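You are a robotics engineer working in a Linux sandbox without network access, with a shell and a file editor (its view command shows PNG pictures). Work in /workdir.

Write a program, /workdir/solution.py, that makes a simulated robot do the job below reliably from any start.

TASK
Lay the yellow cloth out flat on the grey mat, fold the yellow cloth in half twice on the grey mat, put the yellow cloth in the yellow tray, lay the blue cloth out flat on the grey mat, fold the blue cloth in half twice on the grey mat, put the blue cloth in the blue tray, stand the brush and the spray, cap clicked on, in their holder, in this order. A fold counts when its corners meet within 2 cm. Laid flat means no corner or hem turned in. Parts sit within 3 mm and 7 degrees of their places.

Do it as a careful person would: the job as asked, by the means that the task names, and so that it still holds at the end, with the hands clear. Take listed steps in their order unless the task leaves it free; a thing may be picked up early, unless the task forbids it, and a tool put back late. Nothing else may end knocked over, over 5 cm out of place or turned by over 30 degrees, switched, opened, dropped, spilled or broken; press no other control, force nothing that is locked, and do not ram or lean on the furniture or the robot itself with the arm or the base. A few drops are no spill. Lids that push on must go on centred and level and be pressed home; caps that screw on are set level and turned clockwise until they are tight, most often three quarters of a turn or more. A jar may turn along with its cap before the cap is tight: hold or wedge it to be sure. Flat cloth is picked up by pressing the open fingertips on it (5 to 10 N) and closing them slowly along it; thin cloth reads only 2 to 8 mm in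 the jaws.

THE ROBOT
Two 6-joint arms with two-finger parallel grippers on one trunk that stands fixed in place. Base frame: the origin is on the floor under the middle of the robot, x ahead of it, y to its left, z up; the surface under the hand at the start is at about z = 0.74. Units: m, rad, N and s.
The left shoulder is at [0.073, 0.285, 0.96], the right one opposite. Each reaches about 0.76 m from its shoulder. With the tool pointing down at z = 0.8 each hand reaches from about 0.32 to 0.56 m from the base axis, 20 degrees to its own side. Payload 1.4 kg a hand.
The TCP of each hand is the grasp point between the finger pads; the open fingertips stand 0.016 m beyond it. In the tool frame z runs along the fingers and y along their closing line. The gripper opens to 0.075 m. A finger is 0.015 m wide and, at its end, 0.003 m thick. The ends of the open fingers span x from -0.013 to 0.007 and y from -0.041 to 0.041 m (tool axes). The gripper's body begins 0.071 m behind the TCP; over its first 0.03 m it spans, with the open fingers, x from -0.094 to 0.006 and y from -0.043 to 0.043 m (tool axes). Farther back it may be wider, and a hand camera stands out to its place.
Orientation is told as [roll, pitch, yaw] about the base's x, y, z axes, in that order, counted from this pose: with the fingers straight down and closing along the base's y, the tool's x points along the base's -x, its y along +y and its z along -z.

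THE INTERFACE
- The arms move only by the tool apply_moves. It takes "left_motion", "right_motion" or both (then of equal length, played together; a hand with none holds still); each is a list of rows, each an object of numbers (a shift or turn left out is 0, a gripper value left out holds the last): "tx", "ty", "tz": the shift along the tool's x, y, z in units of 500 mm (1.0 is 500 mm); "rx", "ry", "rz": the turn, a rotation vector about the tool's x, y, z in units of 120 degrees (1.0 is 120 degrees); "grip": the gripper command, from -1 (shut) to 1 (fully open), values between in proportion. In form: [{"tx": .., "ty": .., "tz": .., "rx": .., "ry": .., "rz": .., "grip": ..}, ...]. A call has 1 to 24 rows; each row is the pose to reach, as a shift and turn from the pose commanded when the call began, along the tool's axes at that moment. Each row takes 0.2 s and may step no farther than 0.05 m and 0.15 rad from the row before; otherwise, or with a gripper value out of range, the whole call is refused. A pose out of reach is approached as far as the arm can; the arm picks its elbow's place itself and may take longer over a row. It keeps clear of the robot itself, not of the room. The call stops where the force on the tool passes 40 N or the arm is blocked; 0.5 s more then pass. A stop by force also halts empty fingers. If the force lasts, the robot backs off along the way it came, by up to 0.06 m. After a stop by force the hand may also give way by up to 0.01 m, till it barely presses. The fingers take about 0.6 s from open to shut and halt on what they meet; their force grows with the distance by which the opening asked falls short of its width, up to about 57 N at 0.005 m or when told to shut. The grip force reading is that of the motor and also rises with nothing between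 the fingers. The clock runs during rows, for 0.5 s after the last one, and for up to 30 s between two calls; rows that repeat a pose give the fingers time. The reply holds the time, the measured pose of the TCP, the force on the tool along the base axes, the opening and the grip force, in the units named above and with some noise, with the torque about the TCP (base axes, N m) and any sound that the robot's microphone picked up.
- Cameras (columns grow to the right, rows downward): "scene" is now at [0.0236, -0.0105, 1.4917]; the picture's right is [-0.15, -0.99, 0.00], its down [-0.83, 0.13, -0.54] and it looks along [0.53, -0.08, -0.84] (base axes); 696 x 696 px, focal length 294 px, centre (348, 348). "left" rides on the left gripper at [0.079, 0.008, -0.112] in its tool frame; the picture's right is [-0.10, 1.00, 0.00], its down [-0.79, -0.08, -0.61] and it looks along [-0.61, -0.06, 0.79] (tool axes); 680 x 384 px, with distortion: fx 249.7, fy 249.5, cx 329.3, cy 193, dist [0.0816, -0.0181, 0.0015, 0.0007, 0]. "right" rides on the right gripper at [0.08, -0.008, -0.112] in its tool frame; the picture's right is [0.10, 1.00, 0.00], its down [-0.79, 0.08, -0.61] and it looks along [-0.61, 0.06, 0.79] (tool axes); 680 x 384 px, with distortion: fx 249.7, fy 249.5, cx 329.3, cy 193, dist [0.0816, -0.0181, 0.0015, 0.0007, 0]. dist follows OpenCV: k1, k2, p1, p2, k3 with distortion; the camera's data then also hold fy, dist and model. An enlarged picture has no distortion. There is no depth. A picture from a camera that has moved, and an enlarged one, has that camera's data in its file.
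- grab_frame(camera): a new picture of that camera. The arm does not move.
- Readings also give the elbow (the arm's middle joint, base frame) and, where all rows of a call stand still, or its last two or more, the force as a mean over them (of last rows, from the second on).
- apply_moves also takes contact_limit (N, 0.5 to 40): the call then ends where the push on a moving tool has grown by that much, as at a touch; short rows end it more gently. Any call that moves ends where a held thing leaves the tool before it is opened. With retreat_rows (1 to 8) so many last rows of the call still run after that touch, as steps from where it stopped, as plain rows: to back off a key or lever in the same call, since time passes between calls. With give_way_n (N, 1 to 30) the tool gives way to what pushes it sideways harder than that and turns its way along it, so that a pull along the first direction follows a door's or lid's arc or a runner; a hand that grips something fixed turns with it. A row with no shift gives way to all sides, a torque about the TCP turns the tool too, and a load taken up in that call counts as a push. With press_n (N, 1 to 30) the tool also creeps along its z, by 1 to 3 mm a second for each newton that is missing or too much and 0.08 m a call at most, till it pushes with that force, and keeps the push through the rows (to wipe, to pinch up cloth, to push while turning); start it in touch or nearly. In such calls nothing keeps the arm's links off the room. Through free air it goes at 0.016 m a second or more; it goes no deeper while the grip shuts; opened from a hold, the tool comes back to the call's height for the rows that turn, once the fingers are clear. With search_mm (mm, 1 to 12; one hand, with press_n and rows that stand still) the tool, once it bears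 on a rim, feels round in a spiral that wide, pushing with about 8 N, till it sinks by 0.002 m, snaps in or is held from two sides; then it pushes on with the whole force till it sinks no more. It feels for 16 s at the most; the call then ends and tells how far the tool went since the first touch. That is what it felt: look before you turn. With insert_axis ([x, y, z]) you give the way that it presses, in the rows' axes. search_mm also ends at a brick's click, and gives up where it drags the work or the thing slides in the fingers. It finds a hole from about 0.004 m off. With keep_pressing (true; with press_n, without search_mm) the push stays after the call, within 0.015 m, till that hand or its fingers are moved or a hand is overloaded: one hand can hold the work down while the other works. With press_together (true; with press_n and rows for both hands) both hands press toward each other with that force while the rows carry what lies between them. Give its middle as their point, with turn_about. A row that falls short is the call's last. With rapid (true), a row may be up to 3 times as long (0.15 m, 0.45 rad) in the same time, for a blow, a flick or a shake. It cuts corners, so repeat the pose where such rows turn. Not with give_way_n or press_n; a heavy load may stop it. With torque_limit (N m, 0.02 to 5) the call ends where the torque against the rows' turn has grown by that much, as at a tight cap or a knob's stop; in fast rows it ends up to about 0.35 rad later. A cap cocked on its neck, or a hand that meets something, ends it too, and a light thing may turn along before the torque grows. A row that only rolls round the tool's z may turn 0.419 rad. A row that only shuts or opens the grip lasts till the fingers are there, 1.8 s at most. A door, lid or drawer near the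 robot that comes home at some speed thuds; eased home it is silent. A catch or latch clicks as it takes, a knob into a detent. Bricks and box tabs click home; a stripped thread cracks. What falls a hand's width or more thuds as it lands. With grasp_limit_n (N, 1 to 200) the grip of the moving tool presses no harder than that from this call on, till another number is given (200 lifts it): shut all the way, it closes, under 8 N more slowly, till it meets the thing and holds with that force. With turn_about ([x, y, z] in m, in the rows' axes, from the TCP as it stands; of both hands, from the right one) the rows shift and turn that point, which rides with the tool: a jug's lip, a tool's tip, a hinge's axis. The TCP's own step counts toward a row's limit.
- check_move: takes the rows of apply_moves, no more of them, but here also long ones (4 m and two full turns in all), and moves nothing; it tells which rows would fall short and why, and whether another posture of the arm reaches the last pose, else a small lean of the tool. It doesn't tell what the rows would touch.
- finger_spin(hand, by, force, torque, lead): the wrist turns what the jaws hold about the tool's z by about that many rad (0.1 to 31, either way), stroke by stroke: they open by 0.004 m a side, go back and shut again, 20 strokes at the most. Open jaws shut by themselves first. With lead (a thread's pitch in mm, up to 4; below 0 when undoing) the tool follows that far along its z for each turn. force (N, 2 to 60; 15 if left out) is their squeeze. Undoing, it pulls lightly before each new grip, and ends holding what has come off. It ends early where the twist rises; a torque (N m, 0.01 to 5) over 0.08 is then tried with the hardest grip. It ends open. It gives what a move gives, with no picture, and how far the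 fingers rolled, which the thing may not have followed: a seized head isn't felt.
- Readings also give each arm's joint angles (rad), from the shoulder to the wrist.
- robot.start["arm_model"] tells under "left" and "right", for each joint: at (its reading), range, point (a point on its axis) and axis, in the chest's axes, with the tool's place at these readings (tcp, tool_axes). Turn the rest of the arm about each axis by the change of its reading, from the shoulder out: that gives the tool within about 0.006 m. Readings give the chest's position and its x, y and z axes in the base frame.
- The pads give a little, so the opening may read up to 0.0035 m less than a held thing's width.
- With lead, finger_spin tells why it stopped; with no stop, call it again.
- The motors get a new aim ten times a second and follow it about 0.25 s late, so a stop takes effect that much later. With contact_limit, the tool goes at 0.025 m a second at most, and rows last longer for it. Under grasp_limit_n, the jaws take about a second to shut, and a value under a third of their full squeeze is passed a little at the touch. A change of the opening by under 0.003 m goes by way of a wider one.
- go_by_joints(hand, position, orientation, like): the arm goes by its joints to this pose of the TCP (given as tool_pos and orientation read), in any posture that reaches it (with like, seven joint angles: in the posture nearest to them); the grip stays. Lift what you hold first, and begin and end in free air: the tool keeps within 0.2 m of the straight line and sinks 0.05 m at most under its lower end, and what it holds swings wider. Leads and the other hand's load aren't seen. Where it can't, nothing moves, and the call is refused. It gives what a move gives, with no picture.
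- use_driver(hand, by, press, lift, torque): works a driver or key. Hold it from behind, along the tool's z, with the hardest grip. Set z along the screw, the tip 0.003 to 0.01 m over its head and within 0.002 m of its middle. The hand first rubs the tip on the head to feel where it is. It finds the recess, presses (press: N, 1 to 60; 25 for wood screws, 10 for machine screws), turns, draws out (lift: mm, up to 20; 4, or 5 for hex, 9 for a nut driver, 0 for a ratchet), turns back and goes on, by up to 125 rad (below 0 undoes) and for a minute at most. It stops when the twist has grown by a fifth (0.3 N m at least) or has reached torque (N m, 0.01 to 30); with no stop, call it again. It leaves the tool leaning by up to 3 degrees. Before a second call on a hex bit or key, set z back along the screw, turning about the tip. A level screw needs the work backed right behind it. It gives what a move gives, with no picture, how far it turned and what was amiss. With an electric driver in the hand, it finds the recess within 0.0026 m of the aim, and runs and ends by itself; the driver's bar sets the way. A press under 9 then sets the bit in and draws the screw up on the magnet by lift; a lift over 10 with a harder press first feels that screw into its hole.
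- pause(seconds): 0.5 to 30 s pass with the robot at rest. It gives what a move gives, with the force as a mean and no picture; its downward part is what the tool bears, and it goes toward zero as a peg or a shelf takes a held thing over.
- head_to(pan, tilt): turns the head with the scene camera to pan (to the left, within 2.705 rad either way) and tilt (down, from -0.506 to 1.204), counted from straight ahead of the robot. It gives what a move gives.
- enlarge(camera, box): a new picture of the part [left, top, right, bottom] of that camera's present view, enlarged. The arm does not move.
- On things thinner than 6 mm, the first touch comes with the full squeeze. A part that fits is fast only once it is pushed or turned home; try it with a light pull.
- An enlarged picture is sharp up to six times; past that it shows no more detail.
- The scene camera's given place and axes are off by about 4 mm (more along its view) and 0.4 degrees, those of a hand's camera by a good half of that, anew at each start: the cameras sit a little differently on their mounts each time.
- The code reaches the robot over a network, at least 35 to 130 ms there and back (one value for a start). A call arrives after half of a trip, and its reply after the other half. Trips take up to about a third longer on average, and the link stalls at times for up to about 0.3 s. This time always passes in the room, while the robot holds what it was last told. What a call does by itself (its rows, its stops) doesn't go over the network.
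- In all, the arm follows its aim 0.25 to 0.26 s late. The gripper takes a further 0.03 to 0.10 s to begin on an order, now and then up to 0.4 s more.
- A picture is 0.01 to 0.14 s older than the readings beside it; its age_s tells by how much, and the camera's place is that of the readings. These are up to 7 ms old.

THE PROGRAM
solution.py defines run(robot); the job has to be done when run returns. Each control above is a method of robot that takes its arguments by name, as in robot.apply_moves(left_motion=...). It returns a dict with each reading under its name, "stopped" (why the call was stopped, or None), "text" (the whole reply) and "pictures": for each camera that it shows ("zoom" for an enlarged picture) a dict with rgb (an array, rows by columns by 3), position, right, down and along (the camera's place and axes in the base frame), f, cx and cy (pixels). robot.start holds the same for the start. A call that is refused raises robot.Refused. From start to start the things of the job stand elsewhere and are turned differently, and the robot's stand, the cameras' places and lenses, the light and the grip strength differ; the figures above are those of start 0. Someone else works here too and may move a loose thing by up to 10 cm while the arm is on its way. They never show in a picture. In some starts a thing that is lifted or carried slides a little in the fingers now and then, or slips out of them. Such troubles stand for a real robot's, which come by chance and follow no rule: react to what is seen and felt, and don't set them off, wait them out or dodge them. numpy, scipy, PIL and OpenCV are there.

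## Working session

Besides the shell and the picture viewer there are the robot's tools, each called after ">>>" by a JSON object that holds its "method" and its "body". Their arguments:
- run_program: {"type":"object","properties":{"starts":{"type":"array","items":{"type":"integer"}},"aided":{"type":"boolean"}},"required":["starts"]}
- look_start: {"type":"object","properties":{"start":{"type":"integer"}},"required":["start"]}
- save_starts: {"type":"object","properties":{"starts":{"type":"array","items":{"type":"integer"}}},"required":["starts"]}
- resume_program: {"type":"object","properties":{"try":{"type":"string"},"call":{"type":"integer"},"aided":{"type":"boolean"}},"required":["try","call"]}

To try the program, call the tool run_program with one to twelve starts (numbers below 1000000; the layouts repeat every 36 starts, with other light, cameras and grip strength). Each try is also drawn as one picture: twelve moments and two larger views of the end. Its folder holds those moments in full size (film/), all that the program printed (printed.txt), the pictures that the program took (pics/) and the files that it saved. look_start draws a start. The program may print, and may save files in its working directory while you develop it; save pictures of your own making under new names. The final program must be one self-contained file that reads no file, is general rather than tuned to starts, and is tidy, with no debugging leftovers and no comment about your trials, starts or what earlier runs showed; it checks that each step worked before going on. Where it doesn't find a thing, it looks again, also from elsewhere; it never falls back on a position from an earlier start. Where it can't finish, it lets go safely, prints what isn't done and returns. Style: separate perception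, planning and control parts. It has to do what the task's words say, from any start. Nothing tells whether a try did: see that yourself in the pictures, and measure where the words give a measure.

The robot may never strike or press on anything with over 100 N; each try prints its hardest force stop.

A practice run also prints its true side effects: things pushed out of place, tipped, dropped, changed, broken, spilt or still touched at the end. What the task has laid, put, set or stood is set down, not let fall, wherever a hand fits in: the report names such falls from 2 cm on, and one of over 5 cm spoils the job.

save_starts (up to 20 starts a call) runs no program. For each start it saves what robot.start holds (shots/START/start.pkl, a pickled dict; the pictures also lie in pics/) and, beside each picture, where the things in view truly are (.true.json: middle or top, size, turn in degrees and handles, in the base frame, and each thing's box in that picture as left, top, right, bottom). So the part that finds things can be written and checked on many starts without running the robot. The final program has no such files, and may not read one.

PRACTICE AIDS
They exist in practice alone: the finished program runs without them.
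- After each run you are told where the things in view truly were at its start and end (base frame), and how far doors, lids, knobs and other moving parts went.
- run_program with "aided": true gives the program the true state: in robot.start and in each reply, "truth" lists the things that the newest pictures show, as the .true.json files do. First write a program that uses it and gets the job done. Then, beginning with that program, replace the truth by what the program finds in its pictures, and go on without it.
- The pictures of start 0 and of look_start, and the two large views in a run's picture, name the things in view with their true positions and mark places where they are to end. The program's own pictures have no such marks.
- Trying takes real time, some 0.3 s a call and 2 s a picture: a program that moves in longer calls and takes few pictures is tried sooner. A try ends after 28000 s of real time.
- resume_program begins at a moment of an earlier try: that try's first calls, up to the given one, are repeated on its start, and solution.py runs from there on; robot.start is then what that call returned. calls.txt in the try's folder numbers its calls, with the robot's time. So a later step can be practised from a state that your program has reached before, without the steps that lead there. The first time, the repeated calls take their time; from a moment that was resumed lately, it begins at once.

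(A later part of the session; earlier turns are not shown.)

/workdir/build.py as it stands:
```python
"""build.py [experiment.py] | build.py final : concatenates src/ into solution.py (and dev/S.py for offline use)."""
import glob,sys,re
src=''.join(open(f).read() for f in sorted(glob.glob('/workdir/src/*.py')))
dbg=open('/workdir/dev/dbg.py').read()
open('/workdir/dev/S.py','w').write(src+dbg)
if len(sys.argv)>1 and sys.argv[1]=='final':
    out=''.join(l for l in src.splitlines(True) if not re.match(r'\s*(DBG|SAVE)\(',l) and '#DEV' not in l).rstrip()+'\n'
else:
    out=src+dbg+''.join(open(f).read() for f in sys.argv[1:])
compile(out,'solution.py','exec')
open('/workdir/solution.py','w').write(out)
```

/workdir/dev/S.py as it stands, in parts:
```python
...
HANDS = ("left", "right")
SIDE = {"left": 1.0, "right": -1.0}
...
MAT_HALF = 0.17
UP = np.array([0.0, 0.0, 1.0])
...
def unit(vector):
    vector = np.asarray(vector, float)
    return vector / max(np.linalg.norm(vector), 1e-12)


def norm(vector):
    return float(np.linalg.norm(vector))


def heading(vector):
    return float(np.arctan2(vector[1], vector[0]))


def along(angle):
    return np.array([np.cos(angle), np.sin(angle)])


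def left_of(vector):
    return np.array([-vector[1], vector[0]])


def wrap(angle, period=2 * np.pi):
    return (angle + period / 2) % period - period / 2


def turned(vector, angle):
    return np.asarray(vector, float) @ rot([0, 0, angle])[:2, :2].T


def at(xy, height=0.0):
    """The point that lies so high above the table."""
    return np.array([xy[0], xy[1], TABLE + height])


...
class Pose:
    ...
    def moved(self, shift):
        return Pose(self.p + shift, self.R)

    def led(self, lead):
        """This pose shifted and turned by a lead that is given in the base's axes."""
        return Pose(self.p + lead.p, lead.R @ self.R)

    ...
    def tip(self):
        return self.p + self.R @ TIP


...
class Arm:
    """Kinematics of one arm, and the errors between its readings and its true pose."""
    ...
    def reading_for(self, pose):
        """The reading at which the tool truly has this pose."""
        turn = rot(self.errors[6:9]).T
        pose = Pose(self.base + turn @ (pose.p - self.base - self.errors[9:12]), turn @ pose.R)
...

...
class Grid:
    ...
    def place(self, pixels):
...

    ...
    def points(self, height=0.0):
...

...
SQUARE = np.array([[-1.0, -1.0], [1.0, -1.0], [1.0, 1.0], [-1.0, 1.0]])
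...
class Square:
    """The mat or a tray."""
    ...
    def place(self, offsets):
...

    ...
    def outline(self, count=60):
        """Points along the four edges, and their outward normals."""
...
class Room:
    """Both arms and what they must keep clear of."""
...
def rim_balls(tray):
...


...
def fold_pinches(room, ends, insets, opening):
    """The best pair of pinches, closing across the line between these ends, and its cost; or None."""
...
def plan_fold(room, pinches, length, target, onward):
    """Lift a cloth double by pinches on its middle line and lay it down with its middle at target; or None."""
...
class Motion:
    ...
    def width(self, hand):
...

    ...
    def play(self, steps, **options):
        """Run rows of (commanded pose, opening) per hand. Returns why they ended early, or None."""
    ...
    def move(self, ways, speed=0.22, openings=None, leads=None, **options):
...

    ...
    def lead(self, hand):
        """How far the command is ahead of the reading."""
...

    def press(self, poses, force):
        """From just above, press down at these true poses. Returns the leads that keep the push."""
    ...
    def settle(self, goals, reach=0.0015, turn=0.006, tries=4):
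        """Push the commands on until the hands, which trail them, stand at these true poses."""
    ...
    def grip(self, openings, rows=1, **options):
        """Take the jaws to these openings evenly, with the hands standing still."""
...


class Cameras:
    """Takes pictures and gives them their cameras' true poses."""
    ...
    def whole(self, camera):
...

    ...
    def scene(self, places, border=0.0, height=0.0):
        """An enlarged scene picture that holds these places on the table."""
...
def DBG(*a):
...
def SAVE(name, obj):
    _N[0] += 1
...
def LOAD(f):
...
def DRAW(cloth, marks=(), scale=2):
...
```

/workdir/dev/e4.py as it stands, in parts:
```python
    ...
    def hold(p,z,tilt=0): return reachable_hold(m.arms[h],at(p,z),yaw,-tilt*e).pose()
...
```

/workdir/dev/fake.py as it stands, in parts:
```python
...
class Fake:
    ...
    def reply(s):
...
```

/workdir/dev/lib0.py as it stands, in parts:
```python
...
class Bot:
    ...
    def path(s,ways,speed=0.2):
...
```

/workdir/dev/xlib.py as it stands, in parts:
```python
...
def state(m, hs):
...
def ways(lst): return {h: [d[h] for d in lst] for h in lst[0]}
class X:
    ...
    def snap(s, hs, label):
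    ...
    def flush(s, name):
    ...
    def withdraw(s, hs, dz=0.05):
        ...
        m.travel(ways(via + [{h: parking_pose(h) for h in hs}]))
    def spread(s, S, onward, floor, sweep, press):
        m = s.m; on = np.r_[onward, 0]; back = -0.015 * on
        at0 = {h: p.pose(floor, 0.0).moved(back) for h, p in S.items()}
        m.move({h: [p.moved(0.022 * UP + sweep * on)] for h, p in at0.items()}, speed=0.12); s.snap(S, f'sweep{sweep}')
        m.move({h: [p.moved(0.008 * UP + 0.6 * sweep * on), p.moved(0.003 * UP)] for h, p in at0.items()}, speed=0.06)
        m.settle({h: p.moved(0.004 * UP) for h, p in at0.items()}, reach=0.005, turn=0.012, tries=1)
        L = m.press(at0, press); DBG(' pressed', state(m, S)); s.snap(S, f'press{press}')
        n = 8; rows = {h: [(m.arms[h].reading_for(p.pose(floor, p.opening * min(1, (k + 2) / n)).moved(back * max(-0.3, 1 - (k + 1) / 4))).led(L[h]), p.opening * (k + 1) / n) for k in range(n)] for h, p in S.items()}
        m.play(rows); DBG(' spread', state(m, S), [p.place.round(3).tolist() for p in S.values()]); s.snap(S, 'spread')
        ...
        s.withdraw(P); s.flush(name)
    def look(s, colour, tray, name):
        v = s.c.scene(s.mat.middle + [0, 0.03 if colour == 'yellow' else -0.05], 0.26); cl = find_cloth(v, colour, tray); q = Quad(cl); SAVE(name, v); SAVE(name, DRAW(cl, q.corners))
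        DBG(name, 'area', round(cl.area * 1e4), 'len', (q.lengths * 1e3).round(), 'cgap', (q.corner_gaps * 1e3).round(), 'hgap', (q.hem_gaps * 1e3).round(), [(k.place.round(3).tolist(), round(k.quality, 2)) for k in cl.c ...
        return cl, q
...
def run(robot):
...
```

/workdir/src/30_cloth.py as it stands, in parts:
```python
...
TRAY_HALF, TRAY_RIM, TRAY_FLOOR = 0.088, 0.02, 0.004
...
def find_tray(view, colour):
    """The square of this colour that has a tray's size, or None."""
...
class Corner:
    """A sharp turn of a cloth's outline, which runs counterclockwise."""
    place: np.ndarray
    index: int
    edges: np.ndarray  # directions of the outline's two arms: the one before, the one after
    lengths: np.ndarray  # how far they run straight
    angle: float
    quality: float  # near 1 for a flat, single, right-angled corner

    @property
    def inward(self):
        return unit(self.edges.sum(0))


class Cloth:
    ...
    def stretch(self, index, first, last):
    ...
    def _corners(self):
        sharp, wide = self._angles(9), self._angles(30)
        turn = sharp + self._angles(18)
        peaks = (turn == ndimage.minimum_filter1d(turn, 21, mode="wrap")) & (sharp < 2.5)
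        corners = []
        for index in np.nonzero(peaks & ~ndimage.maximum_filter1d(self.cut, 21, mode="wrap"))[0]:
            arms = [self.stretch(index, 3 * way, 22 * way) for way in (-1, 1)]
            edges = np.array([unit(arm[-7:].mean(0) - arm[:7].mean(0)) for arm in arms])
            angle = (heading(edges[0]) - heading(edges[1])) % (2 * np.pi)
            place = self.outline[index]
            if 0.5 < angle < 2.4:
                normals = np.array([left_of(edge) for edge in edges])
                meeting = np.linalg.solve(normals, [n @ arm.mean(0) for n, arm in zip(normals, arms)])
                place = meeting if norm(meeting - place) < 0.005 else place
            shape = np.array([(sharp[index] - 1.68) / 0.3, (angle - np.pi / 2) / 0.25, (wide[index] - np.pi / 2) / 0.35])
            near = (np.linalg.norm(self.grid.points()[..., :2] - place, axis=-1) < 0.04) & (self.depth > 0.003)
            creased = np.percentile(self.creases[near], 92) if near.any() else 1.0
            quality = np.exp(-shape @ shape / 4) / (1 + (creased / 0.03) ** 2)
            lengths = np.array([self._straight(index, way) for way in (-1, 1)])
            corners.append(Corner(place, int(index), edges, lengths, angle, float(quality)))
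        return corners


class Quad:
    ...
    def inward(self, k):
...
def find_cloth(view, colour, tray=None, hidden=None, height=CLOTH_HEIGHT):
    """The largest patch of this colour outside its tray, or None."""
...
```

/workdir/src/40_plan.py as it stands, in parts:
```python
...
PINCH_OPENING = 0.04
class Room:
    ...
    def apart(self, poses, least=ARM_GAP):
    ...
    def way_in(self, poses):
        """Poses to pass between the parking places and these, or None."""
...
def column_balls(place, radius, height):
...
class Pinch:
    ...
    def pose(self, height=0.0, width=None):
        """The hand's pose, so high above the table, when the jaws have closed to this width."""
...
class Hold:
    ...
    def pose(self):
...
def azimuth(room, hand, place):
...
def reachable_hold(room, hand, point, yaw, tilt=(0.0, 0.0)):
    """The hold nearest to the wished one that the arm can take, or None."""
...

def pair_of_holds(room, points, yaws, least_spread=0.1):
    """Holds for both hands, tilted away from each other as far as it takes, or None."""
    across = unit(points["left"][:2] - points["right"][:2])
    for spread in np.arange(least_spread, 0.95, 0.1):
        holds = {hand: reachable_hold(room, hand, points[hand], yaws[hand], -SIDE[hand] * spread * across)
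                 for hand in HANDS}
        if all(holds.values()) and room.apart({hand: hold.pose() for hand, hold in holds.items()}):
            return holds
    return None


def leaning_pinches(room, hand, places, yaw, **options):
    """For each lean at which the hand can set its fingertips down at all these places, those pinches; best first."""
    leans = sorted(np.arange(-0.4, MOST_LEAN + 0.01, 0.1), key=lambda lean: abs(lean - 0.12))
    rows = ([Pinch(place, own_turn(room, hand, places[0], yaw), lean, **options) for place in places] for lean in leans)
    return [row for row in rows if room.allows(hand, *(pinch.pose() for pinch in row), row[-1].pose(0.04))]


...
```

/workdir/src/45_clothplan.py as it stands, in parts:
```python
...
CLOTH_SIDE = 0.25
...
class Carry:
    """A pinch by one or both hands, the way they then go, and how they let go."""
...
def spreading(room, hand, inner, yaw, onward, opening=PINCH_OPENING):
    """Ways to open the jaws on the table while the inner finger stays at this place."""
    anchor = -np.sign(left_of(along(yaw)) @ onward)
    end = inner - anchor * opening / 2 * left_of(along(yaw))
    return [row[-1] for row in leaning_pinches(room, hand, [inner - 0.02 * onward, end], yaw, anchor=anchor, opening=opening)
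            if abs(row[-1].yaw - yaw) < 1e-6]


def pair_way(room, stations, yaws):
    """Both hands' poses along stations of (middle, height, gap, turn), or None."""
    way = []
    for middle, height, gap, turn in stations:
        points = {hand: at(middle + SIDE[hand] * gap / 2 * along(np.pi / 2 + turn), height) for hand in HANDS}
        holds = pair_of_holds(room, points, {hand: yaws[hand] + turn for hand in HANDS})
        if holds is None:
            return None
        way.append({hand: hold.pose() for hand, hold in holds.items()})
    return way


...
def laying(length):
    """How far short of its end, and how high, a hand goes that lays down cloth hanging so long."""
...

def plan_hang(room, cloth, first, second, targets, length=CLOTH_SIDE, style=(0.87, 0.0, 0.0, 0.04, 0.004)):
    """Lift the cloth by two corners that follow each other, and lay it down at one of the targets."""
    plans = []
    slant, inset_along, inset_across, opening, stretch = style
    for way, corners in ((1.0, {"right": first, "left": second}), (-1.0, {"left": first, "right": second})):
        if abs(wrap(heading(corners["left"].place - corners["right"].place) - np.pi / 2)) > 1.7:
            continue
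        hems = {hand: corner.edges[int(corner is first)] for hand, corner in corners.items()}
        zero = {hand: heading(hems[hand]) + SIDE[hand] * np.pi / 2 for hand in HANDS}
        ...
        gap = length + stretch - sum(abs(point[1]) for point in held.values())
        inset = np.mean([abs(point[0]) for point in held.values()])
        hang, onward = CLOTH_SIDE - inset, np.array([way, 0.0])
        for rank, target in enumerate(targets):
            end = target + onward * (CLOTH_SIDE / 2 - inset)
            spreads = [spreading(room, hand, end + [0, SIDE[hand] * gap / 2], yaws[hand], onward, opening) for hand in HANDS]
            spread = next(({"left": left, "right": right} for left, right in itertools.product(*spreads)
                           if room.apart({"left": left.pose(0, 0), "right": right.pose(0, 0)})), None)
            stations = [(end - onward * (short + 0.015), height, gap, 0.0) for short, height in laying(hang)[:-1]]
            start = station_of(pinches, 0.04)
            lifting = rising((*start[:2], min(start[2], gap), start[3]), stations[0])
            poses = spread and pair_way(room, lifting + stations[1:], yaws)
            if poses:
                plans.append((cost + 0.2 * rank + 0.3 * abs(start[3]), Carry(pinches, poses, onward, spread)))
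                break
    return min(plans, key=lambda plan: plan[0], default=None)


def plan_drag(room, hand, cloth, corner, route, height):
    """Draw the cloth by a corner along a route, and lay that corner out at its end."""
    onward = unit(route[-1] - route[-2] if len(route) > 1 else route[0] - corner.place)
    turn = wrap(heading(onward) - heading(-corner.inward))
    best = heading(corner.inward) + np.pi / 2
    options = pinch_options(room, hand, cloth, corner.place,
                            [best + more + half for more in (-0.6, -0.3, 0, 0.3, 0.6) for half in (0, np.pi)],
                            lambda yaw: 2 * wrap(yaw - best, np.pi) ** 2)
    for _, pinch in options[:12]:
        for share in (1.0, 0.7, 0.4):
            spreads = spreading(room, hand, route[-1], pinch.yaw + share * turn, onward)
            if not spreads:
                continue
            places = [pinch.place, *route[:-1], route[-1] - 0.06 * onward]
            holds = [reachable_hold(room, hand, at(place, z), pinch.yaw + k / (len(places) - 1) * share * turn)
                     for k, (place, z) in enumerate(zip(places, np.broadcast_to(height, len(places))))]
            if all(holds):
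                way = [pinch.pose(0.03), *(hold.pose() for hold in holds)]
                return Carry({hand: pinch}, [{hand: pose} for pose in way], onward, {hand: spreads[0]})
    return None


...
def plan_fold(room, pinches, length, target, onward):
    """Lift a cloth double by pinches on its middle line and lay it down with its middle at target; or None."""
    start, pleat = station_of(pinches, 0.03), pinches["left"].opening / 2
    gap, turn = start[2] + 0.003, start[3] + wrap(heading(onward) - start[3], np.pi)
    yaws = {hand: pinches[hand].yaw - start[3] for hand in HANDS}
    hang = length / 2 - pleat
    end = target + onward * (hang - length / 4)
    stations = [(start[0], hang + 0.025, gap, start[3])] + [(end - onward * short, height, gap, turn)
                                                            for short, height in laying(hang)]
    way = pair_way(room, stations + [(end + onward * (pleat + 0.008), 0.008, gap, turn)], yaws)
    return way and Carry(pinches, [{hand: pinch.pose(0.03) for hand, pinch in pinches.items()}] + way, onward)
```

```bash
cd /workdir; cat > /tmp/feas.py <<'E'
import sys,json,time; sys.path.insert(0,'/workdir/dev')
from S import *
arms={h:Arm(h) for h in HANDS}
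for mm in [(0.383,0.01),(0.433,0.16),(0.483,0.16),(0.533,0.11),(0.533,-0.04),(0.533,0.01),(0.483,0.06)]:
    mat=Square(np.array(mm),0); room=Room(arms,mat)
    for sg in (1,-1): room.things[sg]=rim_balls(Square(mat.place([0.142,0.272*sg]),0))
    c=np.array([mm[0]-0.01,np.clip(0,mm[1]-0.025,mm[1]+0.025)])
    p1=fold_pinches(room,[c+[0,0.125],c-[0,0.125]],(0.014,0.014),0.04); print(mm)
    for ang in (50,65,80,90,100,115,-50,-65,-80,-90,-100,-115):
        u=along(np.radians(ang)); ext=abs(u)*0.0625+abs(u[::-1])*0.125; free=0.16-ext; out=[]
        for fx,fy in itertools.product((-1,0),(-1,-0.5,0,0.5,1)):
            T=mat.place(free*[fx,fy])
            p2=fold_pinches(room,[T+0.0625*u,T-0.0625*u],(0.008,0.008),0.06)
            f1=p2 and plan_fold(room,p1[1],0.25,T,u)
            out.append('#' if f1 else '2' if p2 else '.')
        print('   ',ang,''.join(out[:5]),''.join(out[5:]),free.round(3))
E
time python3 /tmp/feas.py
```

```text
(0.383, 0.01)
    50 22222 22222 [0.024 0.032]
    65 22222 22222 [0.02  0.051]
    80 22222 22222 [0.026 0.077]
    90 22222 22222 [0.035 0.097]
    100 22222 22222 [0.026 0.077]
    115 22222 22222 [0.02  0.051]
    -50 22222 22222 [0.024 0.032]
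    -65 22222 22222 [0.02  0.051]
    -80 22222 22222 [0.026 0.077]
    -90 22222 22222 [0.035 0.097]
    -100 22222 22222 [0.026 0.077]
    -115 22222 22222 [0.02  0.051]
(0.433, 0.16)
    50 ##### ##### [0.024 0.032]
    65 ####2 ###22 [0.02  0.051]
    80 22222 2#222 [0.026 0.077]
    90 22222 2222. [0.035 0.097]
    100 22222 222#. [0.026 0.077]
    115 22... #.... [0.02  0.051]
    -50 ..... ..... [0.024 0.032]
    -65 22... 2.... [0.02  0.051]
    -80 22222 222#. [0.026 0.077]
    -90 22222 2222. [0.035 0.097]
    -100 22222 22222 [0.026 0.077]
    -115 22222 2###2 [0.02  0.051]
(0.483, 0.16)
    50 ####2 ..... [0.024 0.032]
    65 ##222 #2222 [0.02  0.051]
    80 ##222 #222. [0.026 0.077]
    90 2222. ###.. [0.035 0.097]
    100 ###.. ##... [0.026 0.077]
    115 ..... ..... [0.02  0.051]
    -50 ..... ..... [0.024 0.032]
    -65 ..... ..... [0.02  0.051]
    -80 2##.. ##... [0.026 0.077]
    -90 2222. 2##.. [0.035 0.097]
    -100 2#222 2#22. [0.026 0.077]
    -115 ###22 2#222 [0.02  0.051]
(0.533, 0.11)
    50 ..... ..... [0.024 0.032]
    65 .#222 ....2 [0.02  0.051]
    80 #2222 2222. [0.026 0.077]
    90 ####. 22... [0.035 0.097]
    100 ##... ..... [0.026 0.077]
    115 ..... ..... [0.02  0.051]
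    -50 ..... ..... [0.024 0.032]
    -65 ..... ..... [0.02  0.051]
    -80 ##... ..... [0.026 0.077]
    -90 222#. 22... [0.035 0.097]
    -100 2#222 2222. [0.026 0.077]
    -115 .##22 ....2 [0.02  0.051]
(0.533, -0.04)
    50 ..... ..... [0.024 0.032]
    65 ..... ..... [0.02  0.051]
    80 .#### ....2 [0.026 0.077]
    90 222#2 .2222 [0.035 0.097]
    100 2###2 222.. [0.026 0.077]
    115 #.... ..... [0.02  0.051]
    -50 ..... ..... [0.024 0.032]
    -65 2.... ..... [0.02  0.051]
    -80 22### 222.. [0.026 0.077]
    -90 22##2 .222# [0.035 0.097]
    -100 .#### ....2 [0.026 0.077]
    -115 ..... ..... [0.02  0.051]
(0.533, 0.01)
    50 ..... ..... [0.024 0.032]
    65 ..... ..... [0.02  0.051]
    80 ####2 ..#22 [0.026 0.077]
    90 22##2 2222. [0.035 0.097]
    100 ####. 22... [0.026 0.077]
    115 ..... ..... [0.02  0.051]
    -50 ..... ..... [0.024 0.032]
    -65 ..... ..... [0.02  0.051]
    -80 2###. 22... [0.026 0.077]
    -90 2##2# 222#. [0.035 0.097]
    -100 2#### ..222 [0.026 0.077]
    -115 ..... ..... [0.02  0.051]
(0.483, 0.06)
    50 ##### .#### [0.024 0.032]
    65 ##### ##### [0.02  0.051]
    80 ####2 ####2 [0.026 0.077]
    90 22222 ####2 [0.035 0.097]
    100 ####2 ####. [0.026 0.077]
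    115 ##... ..... [0.02  0.051]
    -50 ..... ..... [0.024 0.032]
    -65 ##... ..... [0.02  0.051]
    -80 #222# ####. [0.026 0.077]
    -90 2222# 2#2## [0.035 0.097]
    -100 2#### 2###2 [0.026 0.077]
    -115 ##### 2#### [0.02  0.051]
real	2m35.959s
user	2m29.006s
sys	0m0.246s
```

```bash
cd /workdir; python3 - <<'E'
s=open('src/40_plan.py').read()
a=s.index('def pair_of_holds('); b=s.index('def leaning_pinches(')
s=s[:a]+'''def pair_of_holds(room, points, yaws, tilts):
    """Holds for both hands near the wished tilts, but leaning apart as far as it takes; or None."""
    across = unit(points["left"][:2] - points["right"][:2])
    for spread, outward in sorted(itertools.product(np.arange(0.0, 0.9, 0.15), (0.0, 0.3, 0.6)), key=norm):
        holds = {hand: reachable_hold(room, hand, points[hand], yaws[hand], tilts[hand] - SIDE[hand] * spread * across
                                      + outward * along(azimuth(room, hand, points[hand]))) for hand in HANDS}
        if not all(holds.values()):
            return None
        if room.apart({hand: hold.pose() for hand, hold in holds.items()}):
            return holds
    return None


'''+s[b:]
open('src/40_plan.py','w').write(s)

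s=open('src/45_clothplan.py').read()
s=s.replace('''def pair_way(room, stations, yaws):''','''def pair_way(room, stations, yaws, leans):''')
s=s.replace('''        holds = pair_of_holds(room, points, {hand: yaws[hand] + turn for hand in HANDS})
''','''        holds = pair_of_holds(room, points, {hand: yaws[hand] + turn for hand in HANDS},
                              {hand: leans[hand] * along(yaws[hand] + turn) for hand in HANDS})
''')
s=s.replace('''            stations = [(end - onward * (short + 0.015), height, gap, 0.0) for short, height in laying(hang)[:-1]]
''','''            stations = [(end - onward * short, height, gap, 0.0) for short, height in laying(hang)[:3] + [(0.022, 0.052)]]
''')
s=s.replace("poses = spread and pair_way(room, lifting + stations[1:], yaws)","poses = spread and pair_way(room, lifting + stations[1:], yaws, {hand: spread[hand].lean for hand in HANDS})")
s=s.replace("style=(0.87, 0.0, 0.0, 0.04, 0.004)","style=(1.57, 0.009, 0.016, 0.046, 0.0)")
s=s.replace("[inner - 0.02 * onward, end]","[inner - 0.035 * onward, end]")
s=s.replace("0.008, gap, turn)], yaws)","0.008, gap, turn)], yaws,\n                   {hand: pinch.lean for hand, pinch in pinches.items()})")
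s=s.replace("places = [pinch.place, *route[:-1], route[-1] - 0.06 * onward]","places = [pinch.place, *route[:-1], route[-1] - 0.022 * onward]")
s+='''

def fold_places(mat, onward, toward):
    """Places on the mat for the middle of a once-folded cloth whose fold leads onward, the nearest to toward first."""
    free = MAT_HALF - 0.012 - CLOTH_SIDE * (abs(onward) / 4 + abs(onward[::-1]) / 2)
    places = [mat.place(free * share) for share in itertools.product((-1, 0, 1), (-1, -0.5, 0, 0.5, 1))]
    return sorted(places, key=lambda place: norm(place - toward))


def plan_first_fold(room, quad, side, second):
    """Fold the flat cloth and lay it turned so that both hands can take it for the second fold; or None."""
    k = int(abs(quad.midpoints[:2, 1] - quad.midpoints[2:, 1]).argmax())
    pair = fold_pinches(room, quad.midpoints[[k, k + 2]], (0.012, 0.012), PINCH_OPENING)
    for count in (3, 8) if pair else ():
        for angle in np.radians([60, 70, 50, 80, 90, 100, -60, -70, -80, -90, -100]) * side:
            for target in fold_places(room.mat, along(angle), np.array([0.42, 0.0]))[:count]:
                ends = target + np.outer([1, -1], along(angle)) * CLOTH_SIDE / 4
                if all(fold_pinches(room, ends + [shift, 0], *second) for shift in (0.008, -0.008)):
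                    plan = plan_fold(room, pair[1], CLOTH_SIDE, target, along(angle))
                    if plan:
                        return plan
    return None


def plan_second_fold(room, spine, hem, length, side, insets, opening):
    """Fold the once-folded cloth across and lay it with its closed corner toward the tray on that side; or None."""
    pair = fold_pinches(room, [spine, hem], insets, opening)
    if pair is None:
        return None
    holder = min(HANDS, key=lambda hand: norm(pair[1][hand].place - spine))
    angles = [0.0, 0.3, -0.3] if SIDE[holder] == side else [side * 1.2, side * 0.9, side * 0.6, side * 0.3, 0.0]
    for angle, (x, y) in itertools.product(angles, [(-0.04, 0.06), (-0.04, 0.0), (0.02, 0.05), (0.02, 0.0), (-0.06, -0.06), (0.05, 0.0)]):
        plan = plan_fold(room, pair[1], length, room.mat.place([x, side * y]), along(angle))
        if plan:
            return plan
    return None


def plan_stow(room, hand, corner, inward, tray, kind, height):
    """Draw the folded cloth by its closed corner over the rim and along the tray's diagonal; or None."""
    onward = max((unit(turned(c, tray.yaw)) for c in SQUARE), key=lambda way: way @ unit(tray.middle - room.mat.middle))
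    across, inset, opening, roll = kind
    for half in sorted((0, np.pi), key=lambda half: abs(wrap(heading(inward) + (0 if across else np.pi / 2) + half - azimuth(room, hand, corner)))):
        yaw = heading(inward) + (0 if across else np.pi / 2) + half
        anchor = 0.0 if across else np.sign(left_of(along(yaw)) @ inward)
        held = inset + (0 if across else opening / 2)
        for pinch, in leaning_pinches(room, hand, [corner + inset * inward], yaw, opening=opening, anchor=anchor, roll=-anchor * roll)[:1]:
            end = tray.middle + onward * (CLOTH_SIDE / 8 ** 0.5 - held + 0.008)
            turn = wrap(heading(onward) - heading(-inward))
            start = pinch.pose(0.03, 0.0).tip[:2]
            route = [(start - 0.01 * inward, height, 0.0), (end - 0.17 * onward, height, turn), (end - 0.08 * onward, height, turn),
                     (end - 0.015 * onward, 0.03, turn), (end, TRAY_FLOOR + 0.006, turn)]
            holds = [reachable_hold(room, hand, at(place, z), pinch.yaw + more) for place, z, more in route]
            if all(holds):
                return Carry({hand: pinch}, [{hand: hold.pose()} for hold in holds], onward)
    return None
'''
open('src/45_clothplan.py','w').write(s)

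s=open('src/30_cloth.py').read()
s=s.replace('''    quality: float  # near 1 for a flat, single, right-angled corner
''','''    square: float  # near 1 for a sharp right angle
    quality: float  # near 1 if it also lies flat and single
''')
s=s.replace('''            quality = np.exp(-shape @ shape / 4) / (1 + (creased / 0.03) ** 2)
''','''            square = float(np.exp(-shape @ shape / 4))
''')
s=s.replace("lengths, angle, float(quality)))","lengths, angle, square, square / (1 + (creased / 0.03) ** 2)))")
open('src/30_cloth.py','w').write(s)

s=open('dev/xlib.py').read()
a=s.index('    def spread(s'); b=s.index('    def look(s')
s=s[:a]+'''    def spread(s, S, onward, floor, sweep, top, press):
        m = s.m; on = np.r_[onward, 0]; slide = sweep + 0.009
        at0 = {h: p.pose(floor, 0.0).moved(-slide * on) for h, p in S.items()}
        P2 = {h: p.moved(top * UP + sweep * on) for h, p in at0.items()}; P3 = {h: p.moved(0.004 * UP) for h, p in at0.items()}
        m.move({h: [p.moved(0.006 * UP)] for h, p in P2.items()}, speed=0.1, leads={h: m.lead(h) for h in S}); m.settle(P2, reach=0.003, turn=0.015, tries=2); DBG(' top', state(m, S)); s.snap(S, f'top{top}')
        m.move({h: [p.moved(-0.006 * on)] for h, p in P3.items()}, speed=0.05, leads={h: Pose(m.lead(h).p * [0, 0, 1], m.lead(h).R) for h in S}); DBG(' swept', state(m, S)); s.snap(S, f'sweep{sweep}')
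        m.settle(P3, reach=0.005, turn=0.012, tries=1)
        L = m.press(at0, press); DBG(' pressed', state(m, S)); s.snap(S, f'press{press}')
        L = {h: Pose(l.p - on * (l.p @ on) + 0.005 * on, l.R) for h, l in L.items()}
        n = 11; rows = {h: [(m.arms[h].reading_for(p.pose(floor, p.opening * np.clip((k - 1) / 8, 0, 1)).moved(-slide * on * max(0, 1 - (k + 1) / 4))).led(L[h]), p.opening * np.clip((k - 2) / 8, 0, 1)) for k in range(n)] for h, p in S.items()}
        m.play(rows); DBG(' spread', state(m, S), [p.place.round(3).tolist() for p in S.values()]); s.snap(S, 'spread')
    def carry(s, plan, name, floor=0.001, speed=0.15, sweep=0.022, top=0.027, press=4, squeeze=9, release=0.016):
        m = s.m; P = plan.pinches; DBG('carry', name, sweep, top, press, {h: (p.place.round(3).tolist(), round(np.degrees(p.yaw)), round(float(p.lean), 2)) for h, p in P.items()})
        s.widths = None
        if s.pinch(P, press=squeeze, floor=floor):
            if plan.spread:
                m.move(ways(plan.way), speed=speed); DBG(' carried', state(m, P)); s.widths = [round(m.width(h) * 1e3, 1) for h in P]
                s.spread(plan.spread, plan.onward, 0.001, sweep, top, press)
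            elif len(P) == 2:
                m.move(ways(plan.way[:2]), speed=speed); DBG(' lifted', state(m, P)); s.snap(P, 'lifted'); SAVE('air', s.c.scene([p.place for p in P.values()], 0.13, 0.1).rgb)
                m.move(ways(plan.way[2:-1]), speed=speed); DBG(' carried', state(m, P)); s.snap(P, 'down'); s.widths = [round(m.width(h) * 1e3, 1) for h in P]
                m.settle(plan.way[-2], reach=0.004, turn=0.05, tries=1); m.grip(dict.fromkeys(P, release)); m.move(ways(plan.way[-1:]), speed=0.06, leads={h: m.lead(h) for h in P}); s.snap(P, 'free')
            else:
                m.move(ways(plan.way[:2]), speed=speed); DBG(' lifted', state(m, P)); s.snap(P, 'lifted')
                m.move(ways(plan.way[2:]), speed=speed); m.settle(plan.way[-1], reach=0.004, turn=0.05, tries=1); DBG(' carried', state(m, P)); s.snap(P, 'down'); m.grip(dict.fromkeys(P, 0.025)); s.snap(P, 'free')
        else: m.grip(dict.fromkeys(P, 0.04))
        s.withdraw(P); s.flush(name)
'''+s[b:]
open('dev/xlib.py','w').write(s)
E
cat > dev/e8.py <<'E'
def quad_corners(cl,q):
    out=[]
    for k,p in enumerate(q.corners):
        near=[c for c in cl.corners if norm(c.place-p)<0.014]; i=int(np.linalg.norm(cl.outline-p,axis=1).argmin())
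        best=max(near,key=lambda c:c.square,default=None); ed=np.array([unit(q.corners[k-1]-p),unit(q.corners[(k+1)%4]-p)])
        if best is None or best.square<0.3: best=Corner(p,i,ed,None,1.57,0.0,0.0)
        else: best=Corner(best.place,best.index,ed,None,1.57,best.square,best.quality)
        out.append(best)
    return out
def quadlike(cl,q): return q is not None and cl.area>0.057 and abs(q.lengths-0.25).max()<0.02
def pairs(cl,q):
    if quadlike(cl,q):
        K=quad_corners(cl,q); return [(-K[i].square-K[(i+1)%4].square,K[i],K[(i+1)%4],0.25) for i in range(4)]
    out=[]; n=len(cl.outline)
    for a,b in itertools.permutations([k for k in cl.corners if k.angle<2.2],2):
        arc=(b.index-a.index)%n; ch=norm(a.place-b.place)
        if not(0.13<ch<0.275) or arc>340: continue
        bulge=max(0,(-(cl.stretch(a.index,0,arc)-a.place)@left_of(unit(b.place-a.place))).max())
        L=min(0.25,ch+0.6*(arc/1e3-ch)) if bulge<0.02 else min(0.25,ch)
        sharp=lambda k:max(k.quality,0.3*np.clip((2.1-k.angle)/0.6,0,1))
        out.append((sharp(a)+sharp(b)-15*abs(L-0.25)-12*bulge,a,b,L))
    return sorted(out,key=lambda t:-t[0])[:4]
def pull(x,cl,hands):
    room,mat=x.room,x.mat; opts=[]
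    for K in cl.corners:
        out=unit(K.place-cl.middle)
        for d in itertools.product(np.arange(-0.12,0.13,0.04),repeat=2):
            dest=mat.place(d); u=unit(dest-K.place); L=norm(dest-K.place)
            if L<0.08 or K.angle>2.2: continue
            opts.append((norm(dest-0.17*u-mat.middle)*6-out@u*1.0-K.quality*0.5-0.2*(2.2-K.angle),K,dest))
    for _,K,dest in sorted(opts,key=lambda t:t[0])[:60]:
        for h in sorted(HANDS,key=lambda h:-SIDE[h]*K.place[1])[:1]:
            if norm(dest-x.m.arms[h].base[:2])>0.60: continue
            p=plan_drag(room,h,cl,K,[dest],0.055)
            if p and room.way_in({h:p.pinches[h].pose(0.04)}) is not None: return p
def one(x,place,yaw,**k):
    o=[(2*(p.lean-0.1)**2+abs(p.yaw-azimuth(x.room,h,place))*0.1+norm(place-x.m.arms[h].base[:2]),h,p) for h in HANDS for p, in leaning_pinches(x.room,h,[place],yaw,**k)[:1]]
    return min(o,key=lambda t:t[0])[1:] if o else (None,None)
def go(robot):
    x=X(robot); m,c,mat,room=x.m,x.c,x.mat,x.room; rng=x.rng; no=int(_os.getcwd().split('start')[-1]); col='blue' if no in BLUE else 'yellow'; side=1 if col=='yellow' else -1
    x.keep=('top','sweep','press','spread'); trays={}
    for cc,sg in (('yellow',1),('blue',-1)):
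        v=c.scene(mat.place([[-0.24,0.08*sg],[0.25,0.47*sg]])); trays[cc]=find_tray(v,cc); room.things[cc]=rim_balls(trays[cc])
        if cc==col: cl=find_cloth(v,cc,trays[cc]); SAVE('heap',v); SAVE('heap',DRAW(cl))
    tray=trays[col]; c.whole('scene')
    for n in ('screen spray','dust brush','spray cap'):
        if n in m.truth: t=m.truth[n]; room.things[n]=column_balls(t['centre'],t['size'][0]/2,t['size'][2])
    room.things['holder']=np.vstack([column_balls(mat.place([dx,-0.43]),0.022,0.025) for dx in (-0.03,0,0.03)])
    cy=np.clip(0,mat.middle[1]-0.025,mat.middle[1]+0.025); targets=[np.array([mat.middle[0]+dx,cy]) for dx in (-0.01,-0.025,-0.04,0.01,0.025)]
    q=None
    for k in range(9):
        if m.reply['time_s']>215: return
        if no in FOLD and k>1 and quadlike(cl,q) and cl.area>0.059: break
        tail=float(rng.choice([0.011,0.016,0.021])); sweep=float(rng.choice([0.018,0.028])); top=tail+float(rng.choice([0.008,0.014])); plans=[]; t0=_time.time()
        if norm(cl.middle-mat.middle)<0.17:
            for sc,a,b,L in pairs(cl,q):
                p=plan_hang(room,cl,a,b,targets,L,(1.57,0.009,tail,0.044,0.0))
                if p: plans.append((p[0]-4*sc,p[1],a,b,L))
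        DBG('plan time',round(_time.time()-t0,1))
        if not plans:
            p=pull(x,cl,HANDS)
            if not p: DBG('no plan'); return
            x.carry(p,'drag',sweep=0.02,top=0.022); cl,q=x.look(col,tray,'dragged'); continue
        _,p,a,b,L=min(plans,key=lambda p:p[0]); DBG('pair',a.place,b.place,round(a.quality,2),round(b.quality,2),round(L,3))
        def gaps(cl,q,pl,pr):
            K=quad_corners(cl,q); i,j=(int(np.linalg.norm(q.corners-pp,axis=1).argmin()) for pp in (pl,pr)); return [f'{q.corner_gaps[n]*1e3:.0f}/{K[n].square:.1f}' for n in (i,j,(2*i-j)%4,(2*j-i)%4)]
        before=gaps(cl,q,p.pinches['left'].place,p.pinches['right'].place); a0=cl.area
        SAVE('plan',DRAW(cl,[pp.place+sg*pp.opening/2*left_of(along(pp.yaw)) for pp in p.pinches.values() for sg in (-1,1)]))
        x.carry(p,'hang',speed=0.18,sweep=sweep,top=round(top,3)); cl,q=x.look(col,tray,'laid')
        DBG('RES',col,'tail',tail,'sweep',sweep,'top',round(top,3),'way',int(p.onward[0]),'area',round(a0*1e4),round(cl.area*1e4),'before',*before,'after',*gaps(cl,q,p.spread['left'].place,p.spread['right'].place),'hem',int(q.hem_gaps.max()*1e3),'w',x.widths)
    opening,squeeze,kind=FOLD[no]; x.keep=''
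    t0=_time.time(); p=plan_first_fold(room,q,side,((0.008,0.008),opening)); DBG('plan time',round(_time.time()-t0,1),p and p.onward)
    x.carry(p,'fold1',speed=0.12); u=p.onward; cl,q=x.look(col,tray,'fold1')
    x.keep='trial'
    for share,(op,sq) in zip((0.22,0.78),TRIALS[no]):
        k=int((q.midpoints@u).argmin()); a,b=q.corners[k],q.corners[(k+1)%4]; d=left_of(unit(b-a)); e=a+share*(b-a); e=cl.outline[np.linalg.norm(cl.outline-e,axis=1).argmin()]
        h,p=one(x,e+0.010*d,heading(d),opening=op); DBG('layers',op,sq,h,p)
        if not h: continue
        if x.pinch({h:p},press=sq,floor=0.002,tries=1):
            x.snap([h],f'trial{op} {sq}'); m.move({h:[p.pose(0.04)]},speed=0.08); DBG(' lifted',state(m,[h])); x.snap([h],'trial up'); m.move({h:[p.pose(0.006)]},speed=0.08)
            L=m.press({h:p.pose(0.002)},6); m.grip({h:op},rows=6)
        else: m.grip({h:op})
        x.withdraw([h]); x.flush('layers')
    x.keep=''; cl,q=x.look(col,tray,'trials'); k=int((q.midpoints@u).argmax())
    p=plan_second_fold(room,q.midpoints[k],q.midpoints[(k+2)%4],0.25,side,(0.010,0.010),opening); DBG('fold2',p and p.onward)
    holder=min(HANDS,key=lambda h:norm(p.pinches[h].place-q.midpoints[k])); closed=p.way[-1][holder].tip[:2]
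    x.carry(p,'fold2',speed=0.1,floor=0.002,squeeze=squeeze,release=0.02); cl,q=x.look(col,tray,'fold2')
    k=int(np.linalg.norm(q.corners-closed,axis=1).argmin()); d=q.inward(k); tip=cl.outline[(cl.outline@d).argmin()]; h='left' if side>0 else 'right'
    p=plan_stow(room,h,tip,d,tray,kind,0.05); DBG('stow',kind,bool(p))
    x.carry(p,'stow',speed=0.1,floor=0.003); v=c.scene(tray.middle,0.12); SAVE('tray',v.rgb)
BLUE=(1,4,24)
FOLD={6:(0.06,8,(0,0.012,0.04,0.08)),7:(0.075,8,(1,0.025,0.04,0)),12:(0.06,14,(0,0.03,0.04,0)),15:(0.075,14,(0,0.012,0.04,0.04)),2:(0.05,8,(1,0.015,0.04,0))}
TRIALS={6:((0.075,4),(0.05,14)),7:((0.06,4),(0.06,20)),12:((0.075,8),(0.04,20)),15:((0.06,8),(0.05,4)),2:((0.075,14),(0.06,14))}
E
python3 build.py dev/xlib.py dev/e8.py
cat > dev/dry.py <<'E'
exec(open('/workdir/dev/fake.py').read())
no=sys.argv[2]; d=f'/tmp/dry_start{no}'; os.makedirs(d,exist_ok=True); os.chdir(d); os.system(f'rm -f {d}/*')
R='/workdir/runs/'
first=[glob.glob(R+f'010_start0/d00*_{n}.pk')[0] for n in ('yellow','blue')]
views=iter([S.LOAD(f) for f in first+[R+'017_start0/d002_dragged.pk']+[R+'017_start0/d006_laid.pk']*(1 if int(no) in S.FOLD else 20)+[R+'017_start0/d014_fold1.pk']*20])
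S.set_up=lambda m,c:(setattr(m,'truth',{}),S.Square(np.array([0.433,0.01]),0))[1]; S.Cameras.scene=lambda *a:next(views); S.Cameras.whole=lambda *a:None; S.X.snap=lambda *a:None
S.run(Fake()); os.system("grep -vE '^ (landed|closed|pressed|spread|carried|top|swept)' log.txt | cut -c1-200 | tail -40")
E
python3 dev/dry.py 290 0 | tail -12; python3 dev/dry.py 290 6
```

```text
carry hang 0.018 0.025 4 {'left': ([0.344, 0.124], -95, 0.1), 'right': ([0.33, -0.106], 85, 0.1)}
laid area 622 len [258. 254. 239. 251.] cgap [10.  4.  4.  1.] hgap [2. 1. 3. 4.] [([0.544, 0.118], np.float32(0.65)), ([0.312, 0.136], np.float32(0.94)), ([0.297, -0.112], np.float32(0.3)), ([0.545, 
RES yellow tail 0.011 sweep 0.018 top 0.025 way -1 area 622 622 before 1/1.0 10/0.3 4/0.8 4/0.8 after 1/1.0 10/0.3 4/0.8 4/0.8 hem 3 w [1.5, 1.5]
Traceback (most recent call last):
  File "/workdir/solution.py", line 1392, in run
    try: go(robot)
         ~~^^^^^^^
  File "/workdir/solution.py", line 1465, in go
    opening,squeeze,kind=FOLD[no]; x.keep=''
                         ~~~~^^^^
KeyError: 0

Square(middle=array([0.433, 0.01 ]), yaw=0) [#0 t=0 real=0] /tmp/dry_start6
plan time 0.0
carry drag 0.02 0.022 4 {'left': ([0.297, 0.177], -29, -0.1)}
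dragged area 584 len [262. 249. 217. 249.] cgap [11. 10.  2.  1.] hgap [5. 4. 8. 5.] [([0.537, 0.126], np.float32(0.89)), ([0.344, 0.212], np.float32(0.94)), ([0.244, -0.012], np.float32(0.46)), ([0.4
plan time 2.1
pair [ 0.4657 -0.118 ] [0.5369 0.1262] 0.95 0.89 0.25
carry hang 0.028 0.035 4 {'left': ([0.493, 0.125], -101, 0.1), 'right': ([0.43, -0.092], 65, 0.1)}
laid area 622 len [258. 254. 239. 251.] cgap [10.  4.  4.  1.] hgap [2. 1. 3. 4.] [([0.544, 0.118], np.float32(0.65)), ([0.312, 0.136], np.float32(0.94)), ([0.297, -0.112], np.float32(0.3)), ([0.545, 
RES yellow tail 0.021 sweep 0.028 top 0.035 way 1 area 584 622 before 2/0.9 10/1.0 1/1.0 11/0.5 after 4/0.8 4/0.8 1/1.0 10/0.3 hem 3 w [1.5, 1.5]
plan time 0.5 [0.5   0.866]
carry fold1 0.022 0.027 4 {'left': ([0.429, 0.113], -93, 0.1), 'right': ([0.417, -0.115], 87, 0.1)}
 lifted l [0.429 0.115] z=129.5 tilt=0.0 w=1.5 g=0 F=[0. 0. 0.] | r [ 0.417 -0.117] z=129.5 tilt=-0.0 w=1.5 g=0 F=[0. 0. 0.] t=54.8 #34
fold1 area 327 len [124. 254. 131. 268.] cgap [ 5.  1.  2. 21.] hgap [ 2.  6. 16.  3.] [([0.51, 0.122], np.float32(0.64)), ([0.401, 0.139], np.float32(0.18)), ([0.373, 0.123], np.float32(0.35)), ([0.3
layers 0.075 4 right Pinch(place=array([ 0.4077, -0.1148]), yaw=1.5615872985397627, lean=np.float64(0.09999999999999987), opening=0.075, anchor=0.0, roll=0.0)
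 lifted r [ 0.408 -0.115] z=40.0 tilt=-0.0 w=1.5 g=0 F=[0. 0. 0.] t=73.7 #45
layers 0.05 14 right Pinch(place=array([ 0.4772, -0.116 ]), yaw=1.5615872985397625, lean=np.float64(0.09999999999999987), opening=0.05, anchor=0.0, roll=0.0)
 lifted r [ 0.477 -0.116] z=40.0 tilt=-0.0 w=1.5 g=0 F=[0. 0. 0.] t=90.0 #56
trials area 327 len [124. 254. 131. 268.] cgap [ 5.  1.  2. 21.] hgap [ 2.  6. 16.  3.] [([0.51, 0.122], np.float32(0.64)), ([0.401, 0.139], np.float32(0.18)), ([0.373, 0.123], np.float32(0.35)), ([0.
fold2 [1. 0.]
carry fold2 0.022 0.027 4 {'left': ([0.434, 0.124], -88, 0.1), 'right': ([0.442, -0.116], 92, 0.1)}
 lifted l [0.434 0.126] z=119.5 tilt=0.0 w=1.5 g=0 F=[0. 0. 0.] | r [ 0.442 -0.118] z=119.5 tilt=-0.0 w=1.5 g=0 F=[0. 0. 0.] t=106.7 #67
fold2 area 327 len [124. 254. 131. 268.] cgap [ 5.  1.  2. 21.] hgap [ 2.  6. 16.  3.] [([0.51, 0.122], np.float32(0.64)), ([0.401, 0.139], np.float32(0.18)), ([0.373, 0.123], np.float32(0.35)), ([0.3
stow (0, 0.012, 0.04, 0.08) True
carry stow 0.022 0.027 4 {'left': ([0.499, 0.114], -48, 0.1)}
 lifted l [0.51  0.211] z=50.0 tilt=0.0 w=1.5 g=0 F=[0. 0. 0.] t=127.0 #78
```

```bash
cd /workdir; sed -i 's/^    opening,squeeze,kind=FOLD\[no\]/    if no not in FOLD: return\n    opening,squeeze,kind=FOLD[no]/' dev/e8.py; python3 build.py dev/xlib.py dev/e8.py
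```

```text
(no output)
```

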